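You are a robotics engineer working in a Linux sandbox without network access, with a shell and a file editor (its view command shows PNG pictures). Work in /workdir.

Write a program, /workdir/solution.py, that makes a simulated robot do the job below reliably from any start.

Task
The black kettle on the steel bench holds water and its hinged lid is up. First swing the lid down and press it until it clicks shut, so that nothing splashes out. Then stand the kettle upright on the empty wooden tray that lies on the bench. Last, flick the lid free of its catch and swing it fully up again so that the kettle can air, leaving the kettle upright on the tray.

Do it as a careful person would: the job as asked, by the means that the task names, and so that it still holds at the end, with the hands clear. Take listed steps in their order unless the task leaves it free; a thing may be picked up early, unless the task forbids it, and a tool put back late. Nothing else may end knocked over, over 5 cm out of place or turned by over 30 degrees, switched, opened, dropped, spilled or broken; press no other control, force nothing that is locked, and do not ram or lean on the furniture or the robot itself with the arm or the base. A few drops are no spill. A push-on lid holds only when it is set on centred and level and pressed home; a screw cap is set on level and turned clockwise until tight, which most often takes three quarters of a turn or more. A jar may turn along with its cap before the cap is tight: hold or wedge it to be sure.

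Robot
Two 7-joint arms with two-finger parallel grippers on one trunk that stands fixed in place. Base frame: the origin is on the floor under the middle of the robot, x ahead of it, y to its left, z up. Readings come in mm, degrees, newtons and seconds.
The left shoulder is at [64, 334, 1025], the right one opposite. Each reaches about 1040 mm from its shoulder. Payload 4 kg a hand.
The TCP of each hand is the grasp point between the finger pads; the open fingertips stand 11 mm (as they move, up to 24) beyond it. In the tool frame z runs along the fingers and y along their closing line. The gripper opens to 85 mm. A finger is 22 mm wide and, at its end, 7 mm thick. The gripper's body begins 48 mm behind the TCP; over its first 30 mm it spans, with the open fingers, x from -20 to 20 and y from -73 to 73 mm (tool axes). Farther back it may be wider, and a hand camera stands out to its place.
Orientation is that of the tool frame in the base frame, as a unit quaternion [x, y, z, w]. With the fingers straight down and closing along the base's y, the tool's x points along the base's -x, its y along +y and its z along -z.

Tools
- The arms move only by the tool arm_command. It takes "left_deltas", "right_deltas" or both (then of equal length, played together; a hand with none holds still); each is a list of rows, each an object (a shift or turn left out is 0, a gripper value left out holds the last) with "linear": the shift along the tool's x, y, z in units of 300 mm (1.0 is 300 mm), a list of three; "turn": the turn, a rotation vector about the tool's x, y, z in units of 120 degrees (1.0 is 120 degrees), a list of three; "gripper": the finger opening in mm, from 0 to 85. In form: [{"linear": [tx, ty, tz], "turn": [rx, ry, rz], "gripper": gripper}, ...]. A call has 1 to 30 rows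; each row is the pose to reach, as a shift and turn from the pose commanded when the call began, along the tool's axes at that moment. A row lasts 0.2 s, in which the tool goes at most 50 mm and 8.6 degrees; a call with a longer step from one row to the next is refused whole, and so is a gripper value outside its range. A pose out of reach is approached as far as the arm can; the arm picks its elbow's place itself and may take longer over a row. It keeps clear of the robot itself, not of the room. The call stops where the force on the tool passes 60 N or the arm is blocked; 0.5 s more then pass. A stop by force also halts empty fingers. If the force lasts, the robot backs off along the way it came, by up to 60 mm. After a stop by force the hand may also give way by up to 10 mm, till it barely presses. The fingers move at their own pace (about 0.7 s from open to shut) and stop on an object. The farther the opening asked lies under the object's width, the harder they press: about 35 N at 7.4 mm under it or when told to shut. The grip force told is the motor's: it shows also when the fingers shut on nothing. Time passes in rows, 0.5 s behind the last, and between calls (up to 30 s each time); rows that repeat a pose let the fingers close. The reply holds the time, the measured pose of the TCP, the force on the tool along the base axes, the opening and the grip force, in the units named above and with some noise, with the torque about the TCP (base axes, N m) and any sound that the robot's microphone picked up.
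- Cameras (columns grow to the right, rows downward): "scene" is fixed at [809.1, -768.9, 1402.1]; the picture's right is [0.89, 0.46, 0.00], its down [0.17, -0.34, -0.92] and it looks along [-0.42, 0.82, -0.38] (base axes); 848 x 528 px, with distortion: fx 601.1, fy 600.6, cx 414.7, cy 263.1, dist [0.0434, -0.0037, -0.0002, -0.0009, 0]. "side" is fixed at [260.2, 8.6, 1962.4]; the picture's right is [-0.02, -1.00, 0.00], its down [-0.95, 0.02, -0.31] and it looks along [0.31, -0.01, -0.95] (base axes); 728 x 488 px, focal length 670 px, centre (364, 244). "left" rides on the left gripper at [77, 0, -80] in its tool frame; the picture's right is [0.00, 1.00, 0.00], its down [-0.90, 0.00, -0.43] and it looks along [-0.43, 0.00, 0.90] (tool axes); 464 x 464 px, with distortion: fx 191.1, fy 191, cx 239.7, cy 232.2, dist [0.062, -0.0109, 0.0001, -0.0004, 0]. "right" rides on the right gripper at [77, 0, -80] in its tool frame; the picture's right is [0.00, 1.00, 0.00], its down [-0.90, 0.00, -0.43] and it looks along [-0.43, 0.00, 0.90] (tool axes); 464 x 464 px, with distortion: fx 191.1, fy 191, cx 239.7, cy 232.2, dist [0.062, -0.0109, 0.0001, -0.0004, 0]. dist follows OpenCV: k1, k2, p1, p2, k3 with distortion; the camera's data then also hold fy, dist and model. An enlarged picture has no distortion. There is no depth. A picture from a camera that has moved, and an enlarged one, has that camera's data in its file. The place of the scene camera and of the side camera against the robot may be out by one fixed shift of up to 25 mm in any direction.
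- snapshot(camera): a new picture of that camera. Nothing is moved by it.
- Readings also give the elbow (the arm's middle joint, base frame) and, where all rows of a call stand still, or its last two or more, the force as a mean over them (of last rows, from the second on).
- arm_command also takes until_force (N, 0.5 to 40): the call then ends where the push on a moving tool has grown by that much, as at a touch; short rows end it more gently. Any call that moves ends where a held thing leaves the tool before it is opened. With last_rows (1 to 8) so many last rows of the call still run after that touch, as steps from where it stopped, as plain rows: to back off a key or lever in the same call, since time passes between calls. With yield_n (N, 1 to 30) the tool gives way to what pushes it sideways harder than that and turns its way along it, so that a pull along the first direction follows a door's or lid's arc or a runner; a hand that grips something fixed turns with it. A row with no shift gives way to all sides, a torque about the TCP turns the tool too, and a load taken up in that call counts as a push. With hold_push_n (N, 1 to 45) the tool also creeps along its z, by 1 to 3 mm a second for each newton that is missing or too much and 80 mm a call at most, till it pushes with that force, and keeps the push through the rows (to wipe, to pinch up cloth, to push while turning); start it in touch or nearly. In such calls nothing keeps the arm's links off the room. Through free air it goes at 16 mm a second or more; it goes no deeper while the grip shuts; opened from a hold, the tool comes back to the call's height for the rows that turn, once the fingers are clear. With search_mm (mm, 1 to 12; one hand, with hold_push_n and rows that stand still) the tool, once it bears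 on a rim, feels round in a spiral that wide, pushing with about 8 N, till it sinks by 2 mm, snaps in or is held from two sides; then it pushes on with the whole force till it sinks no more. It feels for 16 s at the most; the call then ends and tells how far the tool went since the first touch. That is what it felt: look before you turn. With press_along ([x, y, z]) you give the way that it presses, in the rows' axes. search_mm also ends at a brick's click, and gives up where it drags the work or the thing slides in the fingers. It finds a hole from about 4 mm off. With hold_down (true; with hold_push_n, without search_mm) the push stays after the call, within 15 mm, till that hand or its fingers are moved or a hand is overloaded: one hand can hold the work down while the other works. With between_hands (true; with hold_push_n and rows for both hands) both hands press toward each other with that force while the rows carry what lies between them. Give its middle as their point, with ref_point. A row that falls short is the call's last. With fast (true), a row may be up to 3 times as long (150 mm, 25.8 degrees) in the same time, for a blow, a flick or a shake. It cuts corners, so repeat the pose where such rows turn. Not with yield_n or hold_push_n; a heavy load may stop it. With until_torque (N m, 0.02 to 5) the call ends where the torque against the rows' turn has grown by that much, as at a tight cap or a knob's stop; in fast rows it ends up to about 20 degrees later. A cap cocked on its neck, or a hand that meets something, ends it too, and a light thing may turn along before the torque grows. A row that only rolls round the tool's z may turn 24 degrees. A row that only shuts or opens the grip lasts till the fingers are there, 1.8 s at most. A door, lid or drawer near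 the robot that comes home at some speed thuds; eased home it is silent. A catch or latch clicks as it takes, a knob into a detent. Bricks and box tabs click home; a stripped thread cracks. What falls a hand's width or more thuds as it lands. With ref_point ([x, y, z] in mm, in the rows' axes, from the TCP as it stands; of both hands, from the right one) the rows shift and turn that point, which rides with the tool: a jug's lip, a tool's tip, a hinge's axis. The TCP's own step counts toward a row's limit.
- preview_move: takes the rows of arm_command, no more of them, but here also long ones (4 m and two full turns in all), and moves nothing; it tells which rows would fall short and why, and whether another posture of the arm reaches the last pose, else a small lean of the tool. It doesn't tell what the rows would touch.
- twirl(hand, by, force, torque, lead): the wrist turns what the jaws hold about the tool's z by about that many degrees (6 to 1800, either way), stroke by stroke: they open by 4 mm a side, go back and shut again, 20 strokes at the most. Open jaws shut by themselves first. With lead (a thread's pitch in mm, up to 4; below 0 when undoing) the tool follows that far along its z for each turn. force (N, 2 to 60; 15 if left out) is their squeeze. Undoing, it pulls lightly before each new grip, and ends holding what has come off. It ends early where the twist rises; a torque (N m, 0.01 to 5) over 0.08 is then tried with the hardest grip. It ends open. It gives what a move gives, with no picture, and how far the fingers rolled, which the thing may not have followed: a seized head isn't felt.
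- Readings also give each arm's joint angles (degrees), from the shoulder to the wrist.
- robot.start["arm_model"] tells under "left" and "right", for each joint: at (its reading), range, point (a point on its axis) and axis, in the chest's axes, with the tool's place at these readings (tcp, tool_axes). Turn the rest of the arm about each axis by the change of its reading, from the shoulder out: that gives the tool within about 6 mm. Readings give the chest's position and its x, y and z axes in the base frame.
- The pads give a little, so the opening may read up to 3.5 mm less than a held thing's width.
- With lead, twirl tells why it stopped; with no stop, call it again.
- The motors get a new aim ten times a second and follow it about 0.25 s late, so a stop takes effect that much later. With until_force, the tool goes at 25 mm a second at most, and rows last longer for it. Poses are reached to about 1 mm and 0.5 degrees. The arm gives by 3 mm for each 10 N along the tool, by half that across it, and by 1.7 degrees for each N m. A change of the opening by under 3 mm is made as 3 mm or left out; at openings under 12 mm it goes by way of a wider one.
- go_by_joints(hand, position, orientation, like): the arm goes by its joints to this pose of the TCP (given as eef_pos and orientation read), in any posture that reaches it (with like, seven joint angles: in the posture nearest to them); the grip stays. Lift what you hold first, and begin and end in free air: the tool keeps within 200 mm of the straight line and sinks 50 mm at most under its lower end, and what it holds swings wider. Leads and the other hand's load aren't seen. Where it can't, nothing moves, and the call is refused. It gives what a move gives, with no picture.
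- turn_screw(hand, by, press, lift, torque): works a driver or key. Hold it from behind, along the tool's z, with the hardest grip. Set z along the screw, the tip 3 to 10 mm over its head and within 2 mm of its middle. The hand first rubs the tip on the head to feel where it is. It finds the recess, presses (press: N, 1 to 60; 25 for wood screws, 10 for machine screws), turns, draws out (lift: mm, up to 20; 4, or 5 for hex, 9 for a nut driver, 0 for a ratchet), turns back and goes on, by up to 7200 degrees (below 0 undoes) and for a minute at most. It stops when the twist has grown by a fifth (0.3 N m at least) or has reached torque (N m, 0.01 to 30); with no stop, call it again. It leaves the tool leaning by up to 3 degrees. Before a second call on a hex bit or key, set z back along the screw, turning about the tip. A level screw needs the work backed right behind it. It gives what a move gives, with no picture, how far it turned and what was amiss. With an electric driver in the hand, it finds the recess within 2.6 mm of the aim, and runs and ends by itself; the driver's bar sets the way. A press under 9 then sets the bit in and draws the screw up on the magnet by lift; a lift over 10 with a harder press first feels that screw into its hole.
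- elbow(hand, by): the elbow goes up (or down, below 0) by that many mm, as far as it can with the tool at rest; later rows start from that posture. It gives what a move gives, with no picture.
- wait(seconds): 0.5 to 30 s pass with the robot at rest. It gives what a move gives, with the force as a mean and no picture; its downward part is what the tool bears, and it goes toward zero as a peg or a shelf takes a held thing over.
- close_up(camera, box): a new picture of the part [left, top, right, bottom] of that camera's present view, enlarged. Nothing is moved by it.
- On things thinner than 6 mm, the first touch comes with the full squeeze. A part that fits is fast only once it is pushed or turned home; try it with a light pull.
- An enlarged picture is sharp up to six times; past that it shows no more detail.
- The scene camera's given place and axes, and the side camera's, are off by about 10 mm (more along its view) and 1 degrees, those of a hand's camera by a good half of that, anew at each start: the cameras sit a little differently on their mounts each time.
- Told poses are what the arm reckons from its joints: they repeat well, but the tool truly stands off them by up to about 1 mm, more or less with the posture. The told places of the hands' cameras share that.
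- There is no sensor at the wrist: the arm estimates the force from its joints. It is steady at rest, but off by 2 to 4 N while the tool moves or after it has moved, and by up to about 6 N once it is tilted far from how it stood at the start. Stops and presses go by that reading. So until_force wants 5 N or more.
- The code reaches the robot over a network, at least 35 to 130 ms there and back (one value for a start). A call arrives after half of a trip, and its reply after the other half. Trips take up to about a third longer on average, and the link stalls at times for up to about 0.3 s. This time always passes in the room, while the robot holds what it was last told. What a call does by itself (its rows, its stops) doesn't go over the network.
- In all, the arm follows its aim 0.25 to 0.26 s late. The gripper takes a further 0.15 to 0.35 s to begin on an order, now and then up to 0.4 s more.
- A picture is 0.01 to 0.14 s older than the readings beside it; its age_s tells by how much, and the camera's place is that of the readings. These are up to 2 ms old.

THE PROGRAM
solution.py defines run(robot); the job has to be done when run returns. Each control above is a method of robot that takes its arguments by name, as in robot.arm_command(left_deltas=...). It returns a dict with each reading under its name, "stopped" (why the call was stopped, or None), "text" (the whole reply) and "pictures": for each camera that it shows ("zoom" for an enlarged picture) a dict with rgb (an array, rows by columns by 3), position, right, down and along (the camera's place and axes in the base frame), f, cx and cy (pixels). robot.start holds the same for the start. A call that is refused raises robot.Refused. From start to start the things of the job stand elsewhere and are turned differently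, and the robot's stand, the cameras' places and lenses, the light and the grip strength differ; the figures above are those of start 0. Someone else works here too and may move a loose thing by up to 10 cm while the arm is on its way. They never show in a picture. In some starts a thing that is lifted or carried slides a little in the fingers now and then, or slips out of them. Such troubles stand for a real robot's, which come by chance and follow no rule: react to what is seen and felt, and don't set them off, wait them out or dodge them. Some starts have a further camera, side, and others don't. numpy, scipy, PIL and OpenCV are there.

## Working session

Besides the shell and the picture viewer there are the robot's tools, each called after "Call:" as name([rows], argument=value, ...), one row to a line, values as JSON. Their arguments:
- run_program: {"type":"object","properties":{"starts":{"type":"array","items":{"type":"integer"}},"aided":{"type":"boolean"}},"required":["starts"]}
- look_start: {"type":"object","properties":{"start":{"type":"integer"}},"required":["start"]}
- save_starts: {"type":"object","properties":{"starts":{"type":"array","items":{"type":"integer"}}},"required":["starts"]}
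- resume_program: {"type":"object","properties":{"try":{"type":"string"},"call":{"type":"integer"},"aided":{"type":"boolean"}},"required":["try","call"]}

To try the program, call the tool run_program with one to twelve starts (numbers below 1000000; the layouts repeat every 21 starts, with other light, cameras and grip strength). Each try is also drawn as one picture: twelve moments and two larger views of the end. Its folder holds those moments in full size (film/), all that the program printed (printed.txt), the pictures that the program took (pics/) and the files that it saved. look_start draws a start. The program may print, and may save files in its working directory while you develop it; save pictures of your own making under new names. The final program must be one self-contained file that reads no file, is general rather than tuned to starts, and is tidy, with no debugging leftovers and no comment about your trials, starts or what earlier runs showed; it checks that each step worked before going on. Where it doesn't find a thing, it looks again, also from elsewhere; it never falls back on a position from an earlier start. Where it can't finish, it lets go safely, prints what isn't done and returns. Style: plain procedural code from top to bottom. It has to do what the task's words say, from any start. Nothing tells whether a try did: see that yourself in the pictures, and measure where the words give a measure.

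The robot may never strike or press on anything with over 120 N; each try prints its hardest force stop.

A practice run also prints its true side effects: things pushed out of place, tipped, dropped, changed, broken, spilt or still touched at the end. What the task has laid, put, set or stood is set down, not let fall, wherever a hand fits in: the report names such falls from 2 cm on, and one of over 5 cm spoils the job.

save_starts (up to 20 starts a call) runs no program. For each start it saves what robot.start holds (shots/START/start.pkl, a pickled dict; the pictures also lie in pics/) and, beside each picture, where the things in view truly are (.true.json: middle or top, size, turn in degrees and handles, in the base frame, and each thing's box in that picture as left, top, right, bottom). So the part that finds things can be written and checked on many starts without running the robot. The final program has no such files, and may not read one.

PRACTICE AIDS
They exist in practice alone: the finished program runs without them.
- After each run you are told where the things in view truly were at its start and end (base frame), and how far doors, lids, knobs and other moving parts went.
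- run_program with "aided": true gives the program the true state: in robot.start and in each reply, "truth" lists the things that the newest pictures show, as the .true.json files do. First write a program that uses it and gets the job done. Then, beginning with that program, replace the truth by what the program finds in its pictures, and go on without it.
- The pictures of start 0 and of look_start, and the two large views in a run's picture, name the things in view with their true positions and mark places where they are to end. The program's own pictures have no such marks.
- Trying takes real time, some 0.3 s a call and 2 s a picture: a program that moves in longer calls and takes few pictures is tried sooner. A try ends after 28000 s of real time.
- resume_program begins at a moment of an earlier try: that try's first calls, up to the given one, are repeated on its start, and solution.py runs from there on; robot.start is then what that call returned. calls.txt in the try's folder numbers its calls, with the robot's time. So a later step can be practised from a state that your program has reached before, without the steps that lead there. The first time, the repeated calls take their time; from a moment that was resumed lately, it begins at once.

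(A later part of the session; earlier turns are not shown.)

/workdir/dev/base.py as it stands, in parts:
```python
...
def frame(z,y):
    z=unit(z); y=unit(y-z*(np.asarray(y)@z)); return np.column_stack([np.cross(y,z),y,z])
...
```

View /workdir/pics/z.png

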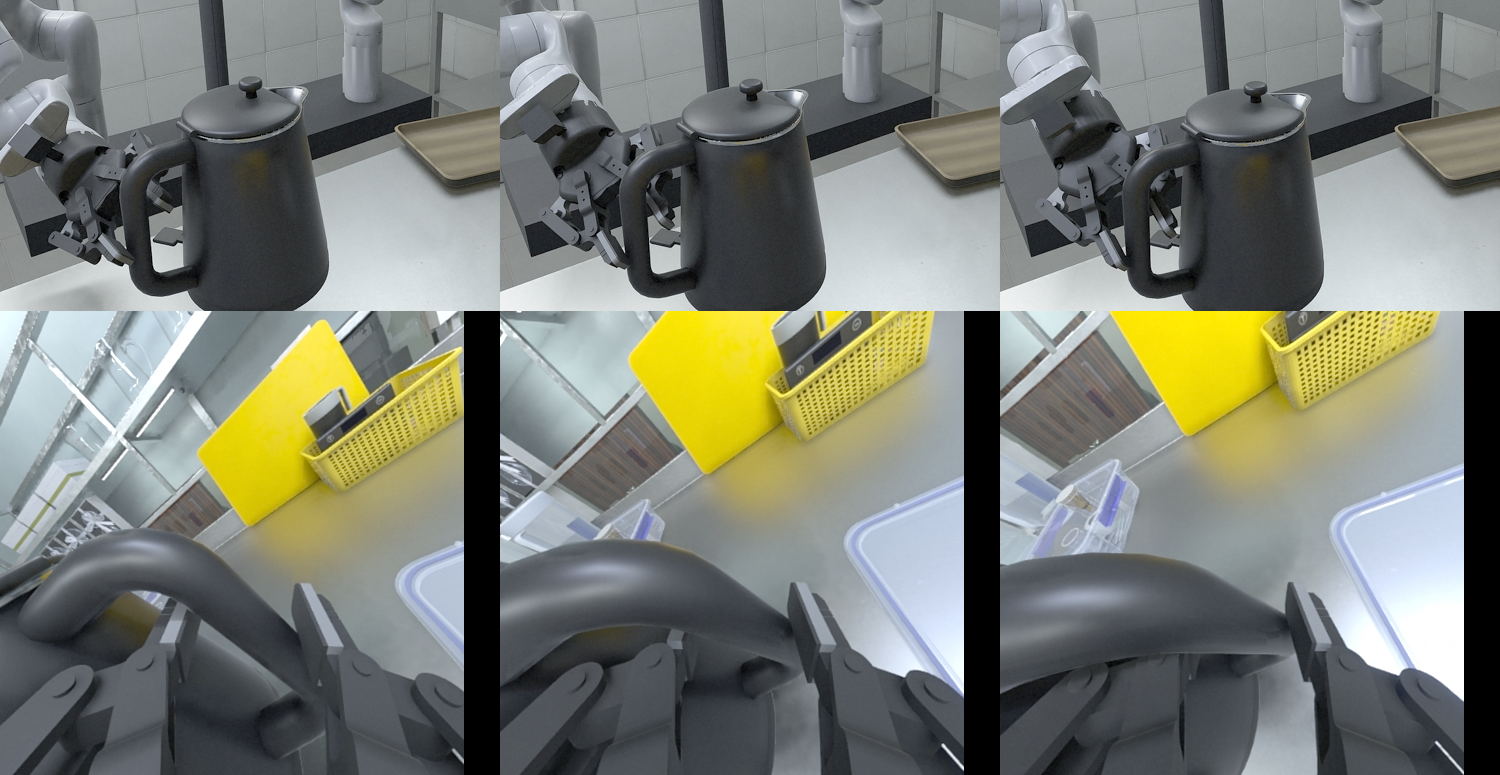

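View /workdir/pics/top.png

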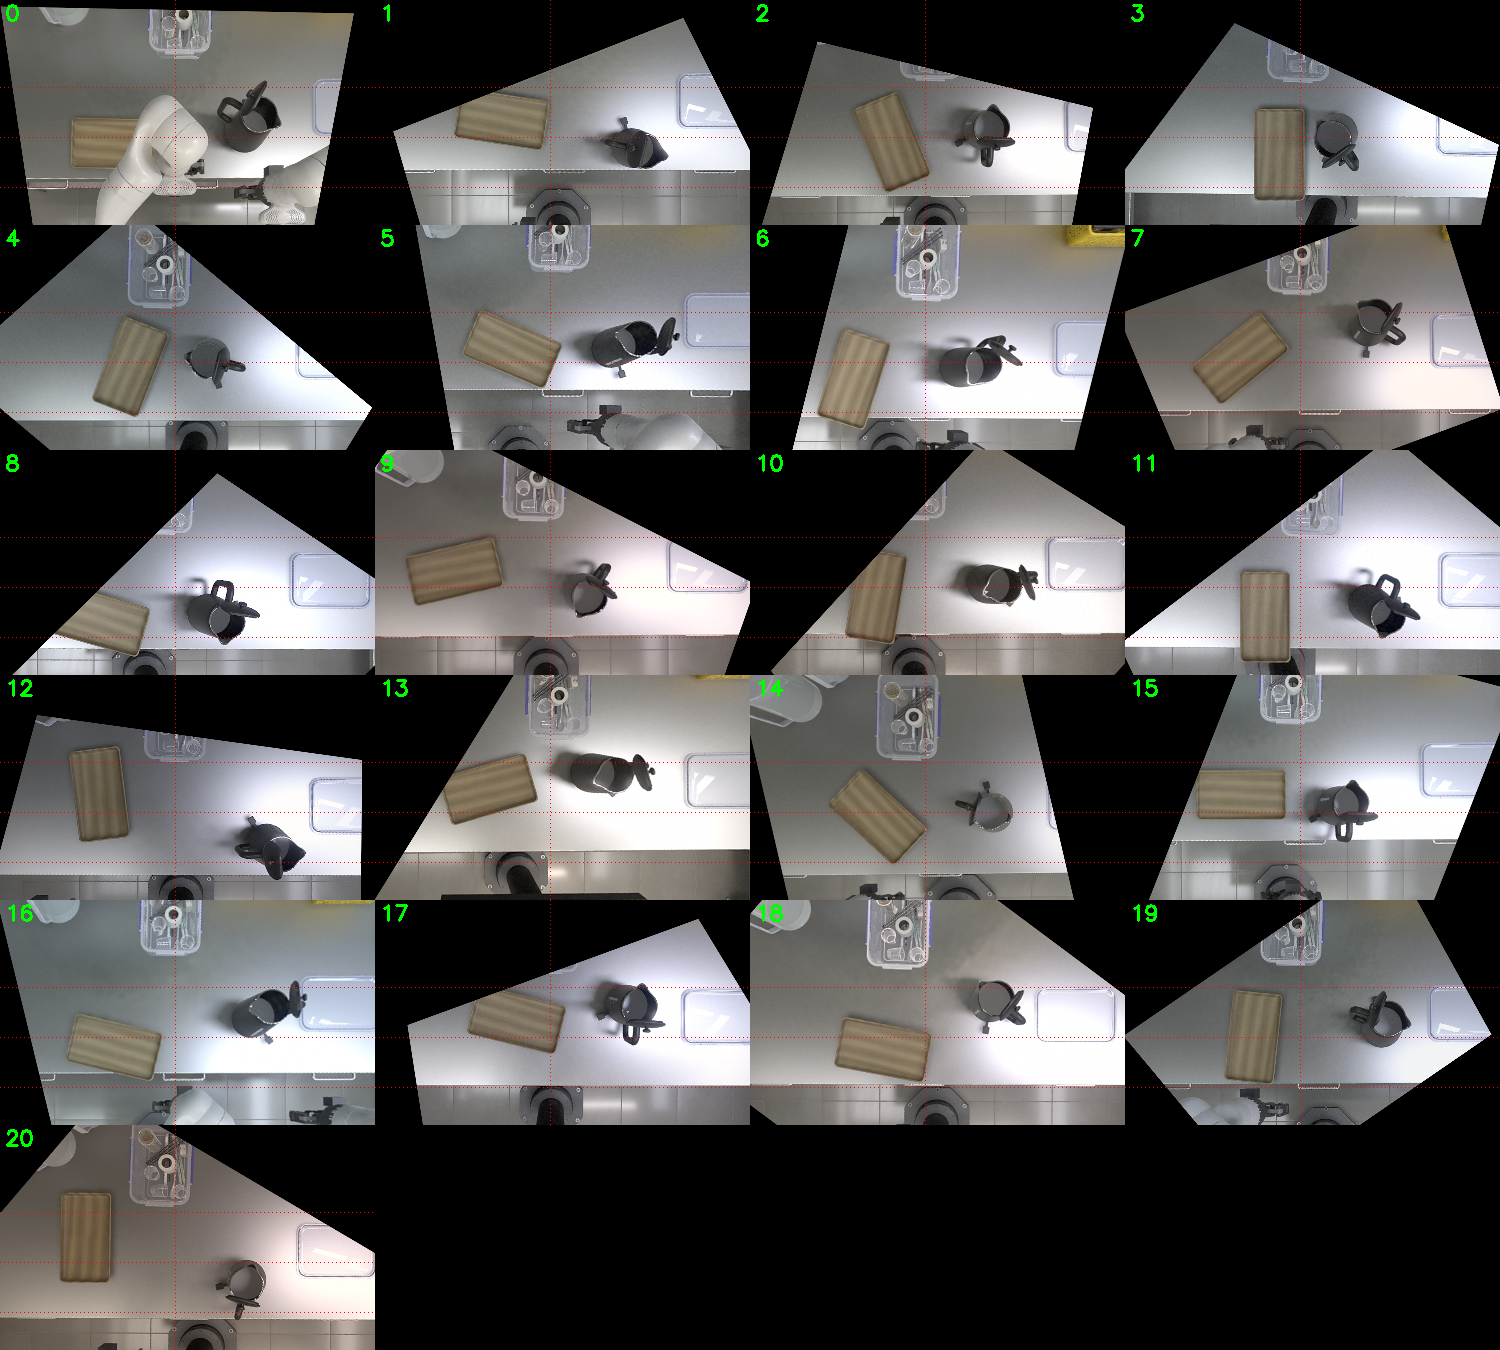

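```bash
cd /workdir; mkdir -p src; cat > src/a_head.py <<'E'
"""Shut the kettle's lid, stand the kettle on the wooden tray, and open the lid again.

Lengths are in mm, angles in degrees, poses are 4 x 4 matrices in the base frame.
The kettle's frame has its origin in the middle of the foot, x towards the handle, z up.
The lid's frame has its origin on the hinge and the kettle's axes when the lid is shut.
"""
import cv2
import numpy as np
from scipy.optimize import least_squares
from scipy.spatial.transform import Rotation

HANDS = ("left", "right")
SIDE = {"left": 1, "right": -1}
OTHER = {"left": "right", "right": "left"}
UP = np.array([0.0, 0.0, 1.0])

BENCH_HEIGHT = 850.0            # a first guess; the pictures refine it
HINGE = (62.0, 0.0, 199.0)
KNOB_REACH = 75.3               # from the hinge to the knob's axis
HANDLE_REACH = 125.0            # from the kettle's axis to the handle's upright bar
LID_UP, LID_STOP = 75.0, 82.0   # the lid stays up from LID_UP on
TRAY_SIZE = (360.0, 200.0)
TRAY_FLOOR, TRAY_RIM = 6.0, 22.0
CARRY_HEIGHT = 45.0
HANDLE_ROLL = 38.0
CAMERA_IN_TOOL = np.array([77.0, 0.0, -80.0])


class Trouble(Exception):
    """A step cannot be finished."""


# ---------------------------------------------------------------- poses

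def pose_of(position=(0, 0, 0), rotation=np.eye(3)):
    pose = np.eye(4)
    pose[:3, :3] = rotation
    pose[:3, 3] = position
    return pose


def shift(x=0.0, y=0.0, z=0.0):
    return pose_of((x, y, z))


def turn(axis, angle):
    return pose_of(rotation=Rotation.from_euler(axis, angle, degrees=True).as_matrix())


def standing(x, y, z, yaw):
    return shift(x, y, z) @ turn("z", yaw)


def yaw_of(pose):
    return np.degrees(np.arctan2(pose[1, 0], pose[0, 0]))


def wrapped(angle):
    return (angle + 180) % 360 - 180


def applied(pose, points):
    return points @ pose[:3, :3].T + pose[:3, 3]


def direction(azimuth, elevation=0.0):
    a, e = np.radians([azimuth, elevation])
    return np.array([np.cos(a) * np.cos(e), np.sin(a) * np.cos(e), np.sin(e)])


def tool_pose(position, z_axis, x_axis):
    return pose_of(position, np.column_stack([x_axis, np.cross(z_axis, x_axis), z_axis]))


def apart(a, b):
    """Distance and angle between two poses."""
    angle = Rotation.from_matrix(a[:3, :3].T @ b[:3, :3]).magnitude()
    return np.linalg.norm(a[:3, 3] - b[:3, 3]), np.degrees(angle)


def between(a, b, count):
    """Poses in even steps from a (left out) to b."""
    spin = Rotation.from_matrix(a[:3, :3].T @ b[:3, :3]).as_rotvec()
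    return [pose_of(a[:3, 3] + (b[:3, 3] - a[:3, 3]) * t, a[:3, :3] @ Rotation.from_rotvec(spin * t).as_matrix())
            for t in np.arange(1, count + 1) / count]


def raised(pose, height):
    return shift(z=max(0.0, height - pose[2, 3])) @ pose


def lid_frame(angle):
    return shift(*HINGE) @ turn("y", angle)


E
cat > src/b_plan.py <<'E'
# ---------------------------------------------------------------- reach and clearance

# Balls (x, y, z, radius) in the tool frame that cover the hand behind its fingers.
HAND_BALLS = np.array([[0, 42, -58, 22], [0, -42, -58, 22], [0, 0, -80, 34], [0, 0, -125, 48], [0, 0, -185, 48],
                       [0, 0, -245, 50], [77, 0, -85, 25], [58, 28, -170, 28], [58, -28, -170, 28]], float)


def read_arm(start, hand):
    model = start["arm_model"][hand]
    chest = pose_of(start["chest position"], np.array(start["chest axes"], float).T)
    axes = np.array(model["axis"], float) @ chest[:3, :3].T
    return {"at": np.radians(model["at"]), "limits": np.radians(model["range"]),
            "axes": axes / np.linalg.norm(axes, axis=1, keepdims=True),
            "points": applied(chest, np.array(model["point"], float)),
            "tool": chest @ pose_of(model["tcp"], np.array(model["tool_axes"]).T)}


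def forward(arm, joints):
    """Tool poses, joint axes and joint places for many postures (radians) at once."""
    count = len(joints)
    rotation, offset = np.tile(np.eye(3), (count, 1, 1)), np.zeros((count, 3))
    axes, places = np.empty((count, 7, 3)), np.empty((count, 7, 3))
    for i, (axis, point) in enumerate(zip(arm["axes"], arm["points"])):
        axes[:, i], places[:, i] = rotation @ axis, rotation @ point + offset
        cross = np.cross(np.eye(3), axis)
        angle = (joints[:, i] - arm["at"][i])[:, None, None]
        rotation = rotation @ (np.eye(3) + np.sin(angle) * cross + (1 - np.cos(angle)) * (cross @ cross))
        offset = places[:, i] - rotation @ point
    chain = np.tile(np.eye(4), (count, 1, 1))
    chain[:, :3, :3], chain[:, :3, 3] = rotation, offset
    return chain @ arm["tool"], axes, places


def inverse(arm, joints, goals, rounds):
    """Postures near the given ones that reach the goals, and whether they do."""
    low, high = arm["limits"].T
    for left in range(rounds, -1, -1):
        tool, axes, places = forward(arm, joints)
        spin = Rotation.from_matrix(goals[:, :3, :3] @ tool[:, :3, :3].transpose(0, 2, 1)).as_rotvec()
        error = np.hstack([(goals[:, :3, 3] - tool[:, :3, 3]) / 300, spin])
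        if left == 0:
            return joints, np.linalg.norm(error, axis=1) < 0.01
        rates = np.concatenate([np.cross(axes, tool[:, None, :3, 3] - places) / 300, axes], axis=2)
        jacobian = rates.transpose(0, 2, 1)
        inward = -0.12 * (left > 2) * ((2 * joints - low - high) / (high - low))[..., None] ** 7
        wanted = np.linalg.solve(jacobian @ rates + 0.001 * np.eye(6), error[..., None] - jacobian @ inward)
        step = (inward + rates @ wanted)[..., 0]
        joints = np.clip(joints + step / np.maximum(1, np.abs(step).max(axis=1, keepdims=True) / 0.5), low, high)


def arm_balls(arm, joints):
    """Middles (posture, ball, xyz) and radii of balls that cover the arm."""
    tool, _, places = forward(arm, joints)
    shoulder, elbow, wrist = places[:, 1], places[:, 3], places[:, 5]
    links = [shoulder + (elbow - shoulder) * t for t in (0.5, 0.75)] + \
            [elbow + (wrist - elbow) * t for t in (0, 0.25, 0.5, 0.75, 1)]
    hand = HAND_BALLS[:, :3] @ tool[:, :3, :3].transpose(0, 2, 1) + tool[:, None, :3, 3]
    return np.concatenate([hand, np.stack(links, axis=1)], axis=1), np.r_[HAND_BALLS[:, 3], [58.0] * len(links)]


def to_drum(points, radius, bottom, top):
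    outward = np.hypot(points[..., 0], points[..., 1]) - radius
    upward = np.maximum(bottom - points[..., 2], points[..., 2] - top)
    return np.hypot(np.maximum(outward, 0), np.maximum(upward, 0)) + np.minimum(np.maximum(outward, upward), 0)


def to_kettle(points, kettles, lid):
    """Distance from points (posture, ball, xyz) to the kettle, which has a pose for each posture."""
    local = (points - kettles[:, None, :3, 3]) @ kettles[:, :3, :3]
    body = to_drum(local, np.interp(local[..., 2], [0, 196], [79, 60]), 0, 200)
    spout = np.linalg.norm(local - [-66, 0, 182], axis=-1) - 20
    handle = np.linalg.norm(local - np.clip(local, [60, 0, 40], [HANDLE_REACH, 0, 181]), axis=-1) - 12
    cover = to_drum(applied(np.linalg.inv(lid_frame(lid)), local) + [HINGE[0], 0, 0], 59, -8, 8)
    return np.min([body, spout, handle, cover], axis=0)


def to_room(world, hand, points, radii):
    """The least gap that each posture leaves to the bench, the things at its back and the robot."""
    x, y, z = np.moveaxis(points, -1, 0)
    bench = np.where(x < 220, z - world["bench"] - 55, z - world["bench"] - TRAY_RIM)
    clutter = np.maximum(850 - x, z - world["bench"] - np.interp(x, [880, 1000], [120, 330]))
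    clutter += np.interp(y, [-500, -400, -200, -100], [0, 90, 90, 0])
    pole = np.hypot(x, y) - 50
    column = np.where(z < 1080, np.hypot(x - 60, np.abs(y) - 330) - 55, 500)
    others, sizes = arm_balls(world["arms"][OTHER[hand]], joints_of(world, OTHER[hand])[None])
    other = (np.linalg.norm(points[:, :, None] - others[0], axis=-1) - sizes).min(axis=2) - 20
    return (np.min([bench, clutter, pole, column, other], axis=0) - radii).min(axis=1)


def joints_of(world, hand):
    return np.radians(world["reading"][hand + "_joint angles"])


def seed_postures(world, hand, goals):
    """Elbow-up postures of several kinds from which to look for each goal."""
    arm = world["arms"][hand]
    way = (goals @ [0, 0, -300, 1])[:, :3] - arm["points"][1]
    heading = np.degrees(np.arctan2(way[:, 1], way[:, 0])) * np.sign(arm["axes"][0, 2])
    seeds = [np.tile(joints_of(world, hand), (len(goals), 1))]
    for swing in (-45, 0, 45):
        for bend, roll, spin in ((60, 0, 90), (60, 0, -90), (-50, 0, 90), (-50, 0, -90), (60, 100, 0), (60, -100, 0)):
            seed = np.tile([swing, 25.0, swing, 90, roll, bend, spin], (len(goals), 1))
            seed[:, 0] += heading
            seeds.append(np.radians(seed))
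    return np.concatenate(seeds), np.tile(np.arange(len(goals)), len(seeds))


def rank_ways(world, hand, ways, kettles, lids, costs):
    """Follow every way (a row of tool poses) with the arm's model, from many first postures.

    kettles and lids tell how the kettle stands at each pose. The ways that the arm can follow
    with room to spare come back as (cost, hand, number of the way, first posture), best first.
    """
    arm = world["arms"][hand]
    low, high = arm["limits"].T
    ways = np.asarray(ways)
    kettles = np.broadcast_to(kettles, ways.shape)
    stretch = np.linalg.norm((ways @ [0, 0, -309, 1])[..., :3] - arm["points"][1], axis=2)
    usable = np.flatnonzero((stretch.max(axis=1) < 730) & (stretch.min(axis=1) > 245))
    if not len(usable):
        return []
    _, firsts, kinds = np.unique(np.round(ways[usable, 0], 2), axis=0, return_index=True, return_inverse=True)
    seeds, kind = seed_postures(world, hand, ways[usable[firsts], 0])
    seeds, reached = inverse(arm, seeds, ways[usable[firsts[kind]], 0], 22)
    seeds, kind = seeds[reached], kind[reached]
    _, distinct = np.unique(np.column_stack([kind, np.round(seeds / 0.6)]), axis=0, return_index=True)
    seed, way = np.nonzero(kind[distinct, None] == kinds.ravel())
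    first, way = seeds[distinct][seed], usable[way]
    joints = first
    cost = np.asarray(costs, float)[way] + 2.5 * np.abs(first - joints_of(world, hand)).max(axis=1)
    worst = np.zeros(len(way))
    for step, lid in enumerate(lids):
        if not len(way):
            return []
        before = joints
        joints, reached = inverse(arm, before, ways[way, step], 5 if step else 0)
        points, radii = arm_balls(arm, joints)
        room = to_room(world, hand, points, radii)
        gaps = to_kettle(points, kettles[way, step], lid) - radii
        margin = np.degrees(np.minimum(joints - low, high - joints).min(axis=1))
        elbow = points[:, len(HAND_BALLS) + 2, 2] - world["bench"]
        swing = np.abs(joints - before).max(axis=1)
        worst = np.maximum(worst, np.maximum(0, 18 - margin) + 0.1 * np.maximum(0, 50 - room)
                           + 0.06 * np.maximum(0, 380 - elbow) + 10 * np.maximum(0, swing - 0.6))
        good = (reached & (margin > 2) & (room > 5) & (elbow > 200) & (swing < 1.5)
                & (gaps[:, 2:].min(axis=1) > 5) & (gaps[:, :2].min(axis=1) > -6))
        joints, first, way, cost, worst = joints[good], first[good], way[good], cost[good], worst[good]
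    return [(cost[i] + worst[i], hand, way[i], first[i]) for i in np.argsort(cost + worst)]


# ---------------------------------------------------------------- grips and ways

def knob_grip(azimuth, elevation):
    """Tool pose in the lid's frame that pinches the knob, with the fingertips just off the lid."""
    back = direction(azimuth, elevation)
    height = 13.5 + 10 * back[2] + 11 * np.hypot(back[0], back[1])
    return tool_pose([-KNOB_REACH, 0, height] + 13 * back, -back, direction(azimuth, elevation + 90))


def handle_grip(side, pitch, slant):
    """Tool pose in the kettle's frame with one finger through the handle's loop.

    The jaws are rolled: the inner finger lies high, under the top bar, the outer one lower,
    so that the pads' edges bear the kettle's torque and the top bar hooks on should it slide.
    """
    azimuth = side * (90 + slant)
    outward, upward = direction(azimuth - side * 90), direction(azimuth, 90 - pitch)
    roll = np.radians(HANDLE_ROLL)
    ahead = direction(azimuth, -pitch)
    position = [HANDLE_REACH, 0, 126 - 0.4 * pitch] - 2 * ahead
    return tool_pose(position, ahead, outward * np.sin(roll) + upward * np.cos(roll))


def free_height(world):
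    """The height from which on the hand may travel over the kettle."""
    return world["kettle"][2, 3] + (400 if world["lid"] > 20 else 330)


def knob_way(world, grip, start, end):
    """Tool poses and lid angles: from high up to the knob, along the lid's arc, and away."""
    angles = list(np.linspace(start, end, 6))
    arc = [world["kettle"] @ lid_frame(angle) @ grip for angle in angles]
    before, after = arc[0] @ shift(z=-90), arc[-1] @ shift(z=-70)
    top = world["kettle"][2, 3]
    high = [raised(before, top + (400 if start else 330)), raised(after, top + (400 if end else 330))]
    way = [high[0], *between(high[0], before, 2), *arc, after, *between(after, high[1], 2)]
    return way, [start] * 3 + angles + [end] * 3


def carry_track(start, goal, spin):
    """Kettle poses, lifted, from start to goal; the track bows away from the back of the bench."""
    track = []
    for t in np.linspace(0, 1, 8):
        x, y = start[:2, 3] + (goal[:2] - start[:2, 3]) * t
        x -= max(0.0, x - 620) * min(1.0, 1.5 * np.sin(np.pi * t))
        track.append(standing(x, y, start[2, 3] + CARRY_HEIGHT, yaw_of(start) + spin * t))
    return track


def carry_way(world, grip, goal, spin):
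    """Tool poses and kettle poses: from high up to the handle, over to the goal, down, and away."""
    kettle = world["kettle"]
    track = [kettle, *carry_track(kettle, goal, spin), standing(*goal, yaw_of(kettle) + spin)]
    before, after = kettle @ grip @ shift(z=-90), track[-1] @ grip @ shift(z=-65)
    high = [raised(pose, free_height(world)) for pose in (before, after)]
    way = [high[0], *between(high[0], before, 2), *(pose @ grip for pose in track), after,
           *between(after, high[1], 2)]
    return way, [kettle] * 3 + track + [track[-1]] * 3


def plan_lid(world, end):
    """Choices (cost, hand, posture, grip) for swinging the lid by its knob, best first."""
    kinds = [(azimuth, elevation) for azimuth in range(0, 360, 20) for elevation in (28, 45, 65, 90, 115)]
    grips = [knob_grip(*kind) for kind in kinds]
    ways = [knob_way(world, grip, world["lid"], end) for grip in grips]
    costs = [0.03 * abs(elevation - 60) for _, elevation in kinds]
    found = [choice for hand in HANDS
             for choice in rank_ways(world, hand, [way for way, _ in ways], world["kettle"], ways[0][1], costs)]
    return [(cost, hand, posture, grips[i]) for cost, hand, i, posture in sorted(found, key=lambda c: c[0])]


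def plan_carry(world, goal):
    """Choices (cost, hand, posture, grip, spin) for carrying the kettle to the goal, best first."""
    kinds = [(side, pitch, slant, spin) for side in (1, -1) for pitch in (0, 12, 24) for slant in (-12, 0, 12)
             for spin in range(-140, 141, 20)]
    grips = [handle_grip(*kind[:3]) for kind in kinds]
    ways, kettles = zip(*(carry_way(world, grip, goal, kind[3]) for grip, kind in zip(grips, kinds)))
    costs = [0.4 * pitch + 0.6 * abs(slant) + 0.03 * abs(spin) for _, pitch, slant, spin in kinds]
    found = [choice for hand in HANDS
             for choice in rank_ways(world, hand, ways, np.array(kettles), [0] * len(ways[0]), costs)]
    return [(cost, hand, posture, grips[i], kinds[i][3]) for cost, hand, i, posture in sorted(found, key=lambda c: c[0])]


E
cat > dev/feas.py <<'E'
import pickle,json,glob,time,sys
exec(open('src/a_head.py').read()+open('src/b_plan.py').read())
np.set_printoptions(precision=0,suppress=True,linewidth=200)
def truth(s):
    T={}
    for f in glob.glob(f'shots/{s}/pics/*.true.json'):
        for t in json.load(open(f))['things']: T[t['name']]=t
    k=T['kettle']; w=T['wood tray']
    return standing(*k['centre'][:2],850,k['yaw'])@shift(-31.5),standing(*w['top'][:2],850,w['yaw'])
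def mkworld(s):
    d=pickle.load(open(f'shots/{s}/start.pkl','rb')); K,T=truth(s)
    w=dict(arms={h:read_arm(d,h) for h in HANDS},reading=dict(d),bench=850,kettle=K,tray=T,lid=75)
    w['reading']['left_joint angles']=[-35,0,0,75,0,80,0]; w['reading']['right_joint angles']=[-35,0,0,75,0,80,0]
    return w
if __name__=='__main__':
  for s in range(21):
    w=mkworld(s); t=time.time()
    if s==0: print([forward(w['arms'][h],joints_of(w,h)[None])[0][0,:3] for h in HANDS])
    a=plan_lid(w,0); t1=time.time(); w['lid']=0
    goal=w['tray'][:3,3]+6*UP
    b=plan_carry(w,goal); t2=time.time()
    out=f'{s} yaw {yaw_of(w["kettle"]):.0f} lid {len(a)} '+(f'{a[0][0]:.1f} {a[0][1]}' if a else '')+f' | carry {len(b)} '
    if b:
        g=b[0][3]; out+=f'{b[0][0]:.1f} {b[0][1]} pitch {np.degrees(np.arcsin(-g[2,2])):.0f} az {np.degrees(np.arctan2(g[1,2],g[0,2])):.0f} spin {b[0][4]} {np.degrees(b[0][2])}'
        w['kettle']=standing(*goal,yaw_of(w['kettle'])+b[0][4]); c=plan_lid(w,81.5); out+=f' | open {len(c)} '+(f'{c[0][0]:.1f} {c[0][1]}' if c else '')
    print(out,f'{t1-t:.1f}s {t2-t1:.1f}s',flush=True)
E
OMP_NUM_THREADS=1 python3 dev/feas.py
```

```text
[array([[   1.,    1.,    0.,  417.],
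       [   1.,   -1.,    0.,  578.],
       [   0.,   -0.,   -1., 1246.]]), array([[   1.,   -1.,    0.,  416.],
       [  -1.,   -1.,   -0., -578.],
       [   0.,   -0.,   -1., 1246.]])]
0 yaw 61 lid 98 2.9 left | carry 514 6.9 left pitch -0 az -90 spin -20 [ 35.  25. -19. 113. -29. -54. -11.] | open 42 5.2 left 0.3s 1.0s
1 yaw 77 lid 130 3.6 right | carry 439 10.8 left pitch -0 az -90 spin -20 [ 68.  30.  -5. 102. -67. -69.   7.] | open 70 4.6 left 0.3s 0.8s
2 yaw 177 lid 84 5.2 left | carry 649 7.5 left pitch -0 az 90 spin 0 [ -3.  39. -31.  92.  93. -64. -13.] | open 86 3.3 right 0.3s 1.2s
3 yaw -143 lid 109 4.1 left | carry 414 10.2 left pitch -0 az 90 spin -40 [  1.  31. -61. 123.  -7. -52.  69.] | open 37 5.9 left 0.3s 0.9s
4 yaw -104 lid 156 3.2 right | carry 302 9.1 left pitch -0 az 90 spin 20 [ 69.  39.  -8.  85. 111.  69. -88.] | open 124 2.8 right 0.4s 0.7s
5 yaw -101 lid 198 2.4 right | carry 197 12.0 left pitch -0 az 90 spin 20 [ 74.  54.  -4.  53. 100.  67. -70.] | open 111 3.0 right 0.3s 0.5s
6 yaw -39 lid 63 3.4 right | carry 336 5.4 right pitch -0 az 90 spin 20 [ -15.   25.   15.  111. -102.   87.   98.] | open 31 4.1 right 0.1s 0.6s
7 yaw -125 lid 133 4.0 right | carry 538 10.7 right pitch -0 az 90 spin 20 [ 35.  19.   7. 121. -71. -72.  -2.] | open 163 2.1 left 0.2s 0.8s
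8 yaw -9 lid 0  | carry 529 5.4 right pitch -0 az 90 spin -20 [-33.  45. -14.  74. -75.  97.  80.] | open 64 4.0 right 0.0s 1.1s
9 yaw -34 lid 32 3.0 right | carry 250 8.5 right pitch -0 az 90 spin 0 [-22.  32.  10.  97. -96.  90.  91.] | open 0  0.1s 0.6s
10 yaw -71 lid 101 2.2 right | carry 310 12.7 right pitch -0 az 102 spin 20 [ -31.   21.   16.  119. -103.   86.  101.] | open 132 3.9 right 0.3s 0.7s
11 yaw -20 lid 0  | carry 353 5.2 right pitch -0 az 90 spin 0 [-42.  47. -12.  70. -76.  98.  78.] | open 44 4.0 right 0.0s 0.8s
12 yaw 94 lid 206 2.4 right | carry 52 20.7 left pitch -0 az -102 spin 60 [ 78.  39. -13.  86. -78. -87.  18.] | open 29 4.6 right 0.6s 0.4s
13 yaw -75 lid 98 2.1 right | carry 399 9.3 right pitch -0 az 90 spin 20 [-46.  26. -48. 122.  21. -47. -33.] | open 66 4.3 right 0.2s 0.8s
14 yaw 73 lid 115 4.4 left | carry 567 7.3 left pitch -0 az -90 spin -20 [ 49.  29. -16. 106. -52. -64.   3.] | open 87 2.2 left 0.3s 1.2s
15 yaw 177 lid 99 5.9 left | carry 569 7.6 left pitch -0 az 90 spin 20 [ -9.  34. -27. 100.  94. -72. -11.] | open 53 2.9 right 0.4s 1.2s
16 yaw -84 lid 138 2.2 right | carry 361 14.0 right pitch -0 az 102 spin 40 [ -69.   24.  -39.  121. -116.   56.  116.] | open 83 4.4 right 0.3s 0.8s
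17 yaw 175 lid 46 7.5 right | carry 415 13.3 left pitch -0 az 90 spin 20 [ 22.  54.   3.  52.  83. -76. -35.] | open 91 4.3 left 0.3s 0.8s
18 yaw -129 lid 146 4.4 right | carry 528 9.8 left pitch -0 az 90 spin 60 [ 50.  39. -10.  85. -29. -39.  68.] | open 135 2.9 right 0.3s 1.1s
19 yaw 72 lid 124 4.5 right | carry 581 7.1 left pitch -0 az -90 spin -20 [ 50.  32. -12.  99. -51. -59.   3.] | open 84 3.2 left 0.4s 1.1s
20 yaw 165 lid 140 5.2 left | carry 476 8.9 left pitch -0 az 90 spin 40 [  4.  40. -31.  90.  97. -67. -15.] | open 34 8.0 left 0.5s 1.1s
```

```bash
cd /workdir; sed -i 's/for elevation in (28, 45, 65, 90, 115)\]/for elevation in (10, 20, 32, 48, 65, 90, 115)]/; s/kinds = \[(azimuth, elevation) for azimuth in range(0, 360, 20)/kinds = [(azimuth, elevation) for azimuth in range(0, 360, 15)/; s/costs = \[0.03 \* abs(elevation - 60) for _, elevation in kinds\]/costs = [0.03 * abs(elevation - 60) + 0.2 * max(0, 30 - elevation) for _, elevation in kinds]/' src/b_plan.py
cat > dev/feas2.py <<'E'
exec(open('dev/feas.py').read().split("if __name__")[0])
rng=np.random.default_rng(0)
for s in range(21):
    out=f'{s} '
    for j in range(5):
        w=mkworld(s)
        if j:
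            a=rng.uniform(0,360); w['kettle']=shift(*(100*direction(a))[:2])@w['kettle']@turn('z',rng.uniform(-15,15))
        a=plan_lid(w,0); w['lid']=0
        goal=w['tray'][:3,3]+6*UP
        b=plan_carry(w,goal)
        out+=' | '+(f'{a[0][0]:.0f}{a[0][1][0]} e{np.degrees(np.arcsin(-a[0][3][2,2])):.0f}' if a else 'NONE')+' '+(f'{b[0][0]:.0f}{b[0][1][0]}' if b else 'NOCARRY')
        if not a or not b: out+=f'{w["kettle"][:2,3]} {yaw_of(w["kettle"]):.0f}'
    print(out,flush=True)
E
OMP_NUM_THREADS=1 python3 dev/feas2.py
```

```text
0  | 2l e48 7l | 3l e48 7l | 3l e32 6l | 3r e32 9l | 4l e48 11l
1  | 5r e32 11l | 3r e32 25l | 4r e48 7l | 4r e48 7r | 4r e32 7l
2  | 5l e48 8l | 7l e32 11l | 7l e32 8l | 7r e32 8r | 5l e32 7l
3  | 4l e32 10l | 4l e32 11l | 4l e32 8l | 5l e32 9l | 5l e32 8l
4  | 3r e65 9l | 2r e48 7l | 3r e65 10l | 3r e65 16l | 2r e48 10l
5  | 2r e48 12l | 2r e65 17l | 2r e65 17l | 2r e65 17l | 3r e65 8l
6  | 3r e32 5r | 5r e20 5r | 3r e32 5r | 3r e32 6r | 2r e48 16r
7  | 4r e48 11r | 3r e48 9l | 5l e32 7l | 5l e32 8l | 5r e32 7r
8  | 8r e10 5r | 5r e20 5r | 6l e20 6l | 3r e32 5r | 4l e32 6l
9  | 3r e32 8r | 5r e32 8r | 3r e32 8r | 7r e20 8r | 5r e20 8r
10  | 2r e48 13r | 3r e48 6r | 2r e48 13r | 3r e48 17r | 3r e32 5r
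11  | 8r e10 5r | 10r e10 9r | NONE 18r[ 643. -298.] -6 | NONE 15r[ 653. -245.] -9 | NONE 17r[ 653. -266.] -6
12  | 3r e32 21l | 3r e48 20l | 2r e48 NOCARRY[ 577. -431.] 104 | 4r e32 30l | 3r e48 NOCARRY[ 532. -462.] 107
13  | 2r e48 9r | 2r e48 9r | 2r e48 12r | 3r e32 7r | 2r e65 19l
14  | 5l e48 7l | 5r e32 6l | 3r e32 8l | 4r e32 7l | 4l e32 8l
15  | 6l e65 8l | 9l e20 8l | 6l e32 8l | 7l e32 8r | 6r e65 9r
16  | 2r e48 14r | 2r e48 14r | 2r e48 15r | 2r e32 8r | 2r e65 18l
17  | 7r e32 13l | 7r e48 20l | 6r e48 19r | 6l e32 9l | 8r e32 15r
18  | 5r e65 10l | 3r e65 8l | 5r e32 12r | 3r e65 8l | 5r e48 11r
19  | 4r e32 7l | 4r e32 7l | 4l e48 8l | 4r e32 8l | 4r e32 8l
20  | 6l e32 9l | 9l e20 9l | 5l e32 8l | 7l e32 12l | 7l e32 9l
```

```bash
cd /workdir; ls -la . src dev runs; cat src/a_head.py
```

```text
.:
total 44
drwxr-xr-x  8 agent agent 4096 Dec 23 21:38 .
drwxr-xr-x 22 root  root  4096 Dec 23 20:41 ..
drwxr-xr-x  2 agent agent 4096 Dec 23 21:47 dev
drwxr-xr-x  2 agent agent 4096 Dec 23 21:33 pics
drwxr-xr-x 11 agent agent 4096 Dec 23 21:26 runs
drwxr-xr-x 42 agent agent 4096 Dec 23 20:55 shots
-rw-r--r--  1 agent agent 7044 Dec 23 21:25 solution.py
drwxr-xr-x  2 agent agent 4096 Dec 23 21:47 src
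drwxr-xr-x  3 agent agent 4096 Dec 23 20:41 start0
-rw-r--r--  1 agent agent  709 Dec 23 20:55 tab.py

dev:
total 48
drwxr-xr-x 2 agent agent 4096 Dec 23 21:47 .
drwxr-xr-x 8 agent agent 4096 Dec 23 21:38 ..
-rw-r--r-- 1 agent agent 3205 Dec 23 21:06 base.py
-rw-r--r-- 1 agent agent 1317 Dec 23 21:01 e1.py
-rw-r--r-- 1 agent agent 1170 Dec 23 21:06 e2.py
-rw-r--r-- 1 agent agent 1834 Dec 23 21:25 e3.py
-rw-r--r-- 1 agent agent 1786 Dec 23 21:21 e4.py
-rw-r--r-- 1 agent agent 1549 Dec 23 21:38 feas.py
-rw-r--r-- 1 agent agent  671 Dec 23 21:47 feas2.py
-rw-r--r-- 1 agent agent 2005 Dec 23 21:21 kin.py
-rw-r--r-- 1 agent agent 5444 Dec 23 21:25 shapefit.py

runs:
total 44
drwxr-xr-x 11 agent agent 4096 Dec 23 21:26 .
drwxr-xr-x  8 agent agent 4096 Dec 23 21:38 ..
drwxr-xr-x  4 agent agent 4096 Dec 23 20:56 003_start10
drwxr-xr-x  4 agent agent 4096 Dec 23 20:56 003_start2
drwxr-xr-x  4 agent agent 4096 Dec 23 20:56 003_start4
drwxr-xr-x  4 agent agent 4096 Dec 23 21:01 004_start2
drwxr-xr-x  4 agent agent 4096 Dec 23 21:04 005_start2
drwxr-xr-x  4 agent agent 4096 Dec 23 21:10 006_start17
drwxr-xr-x  4 agent agent 4096 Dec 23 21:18 007_start5
drwxr-xr-x  4 agent agent 4096 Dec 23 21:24 008_start4
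drwxr-xr-x  4 agent agent 4096 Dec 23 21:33 009_start16

src:
total 28
drwxr-xr-x 2 agent agent  4096 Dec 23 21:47 .
drwxr-xr-x 8 agent agent  4096 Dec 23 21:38 ..
-rw-r--r-- 1 agent agent  2789 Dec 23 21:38 a_head.py
-rw-r--r-- 1 agent agent 12829 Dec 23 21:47 b_plan.py
"""Shut the kettle's lid, stand the kettle on the wooden tray, and open the lid again.

Lengths are in mm, angles in degrees, poses are 4 x 4 matrices in the base frame.
The kettle's frame has its origin in the middle of the foot, x towards the handle, z up.
The lid's frame has its origin on the hinge and the kettle's axes when the lid is shut.
"""
import cv2
import numpy as np
from scipy.optimize import least_squares
from scipy.spatial.transform import Rotation

HANDS = ("left", "right")
SIDE = {"left": 1, "right": -1}
OTHER = {"left": "right", "right": "left"}
UP = np.array([0.0, 0.0, 1.0])

BENCH_HEIGHT = 850.0            # a first guess; the pictures refine it
HINGE = (62.0, 0.0, 199.0)
KNOB_REACH = 75.3               # from the hinge to the knob's axis
HANDLE_REACH = 125.0            # from the kettle's axis to the handle's upright bar
LID_UP, LID_STOP = 75.0, 82.0   # the lid stays up from LID_UP on
TRAY_SIZE = (360.0, 200.0)
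TRAY_FLOOR, TRAY_RIM = 6.0, 22.0
CARRY_HEIGHT = 45.0
HANDLE_ROLL = 38.0
CAMERA_IN_TOOL = np.array([77.0, 0.0, -80.0])


class Trouble(Exception):
    """A step cannot be finished."""


# ---------------------------------------------------------------- poses

def pose_of(position=(0, 0, 0), rotation=np.eye(3)):
    pose = np.eye(4)
    pose[:3, :3] = rotation
    pose[:3, 3] = position
    return pose


def shift(x=0.0, y=0.0, z=0.0):
    return pose_of((x, y, z))


def turn(axis, angle):
    return pose_of(rotation=Rotation.from_euler(axis, angle, degrees=True).as_matrix())


def standing(x, y, z, yaw):
    return shift(x, y, z) @ turn("z", yaw)


def yaw_of(pose):
    return np.degrees(np.arctan2(pose[1, 0], pose[0, 0]))


def wrapped(angle):
    return (angle + 180) % 360 - 180


def applied(pose, points):
    return points @ pose[:3, :3].T + pose[:3, 3]


def direction(azimuth, elevation=0.0):
    a, e = np.radians([azimuth, elevation])
    return np.array([np.cos(a) * np.cos(e), np.sin(a) * np.cos(e), np.sin(e)])


def tool_pose(position, z_axis, x_axis):
    return pose_of(position, np.column_stack([x_axis, np.cross(z_axis, x_axis), z_axis]))


def apart(a, b):
    """Distance and angle between two poses."""
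    angle = Rotation.from_matrix(a[:3, :3].T @ b[:3, :3]).magnitude()
    return np.linalg.norm(a[:3, 3] - b[:3, 3]), np.degrees(angle)


def between(a, b, count):
    """Poses in even steps from a (left out) to b."""
    spin = Rotation.from_matrix(a[:3, :3].T @ b[:3, :3]).as_rotvec()
    return [pose_of(a[:3, 3] + (b[:3, 3] - a[:3, 3]) * t, a[:3, :3] @ Rotation.from_rotvec(spin * t).as_matrix())
            for t in np.arange(1, count + 1) / count]


def raised(pose, height):
    return shift(z=max(0.0, height - pose[2, 3])) @ pose


def lid_frame(angle):
    return shift(*HINGE) @ turn("y", angle)
```

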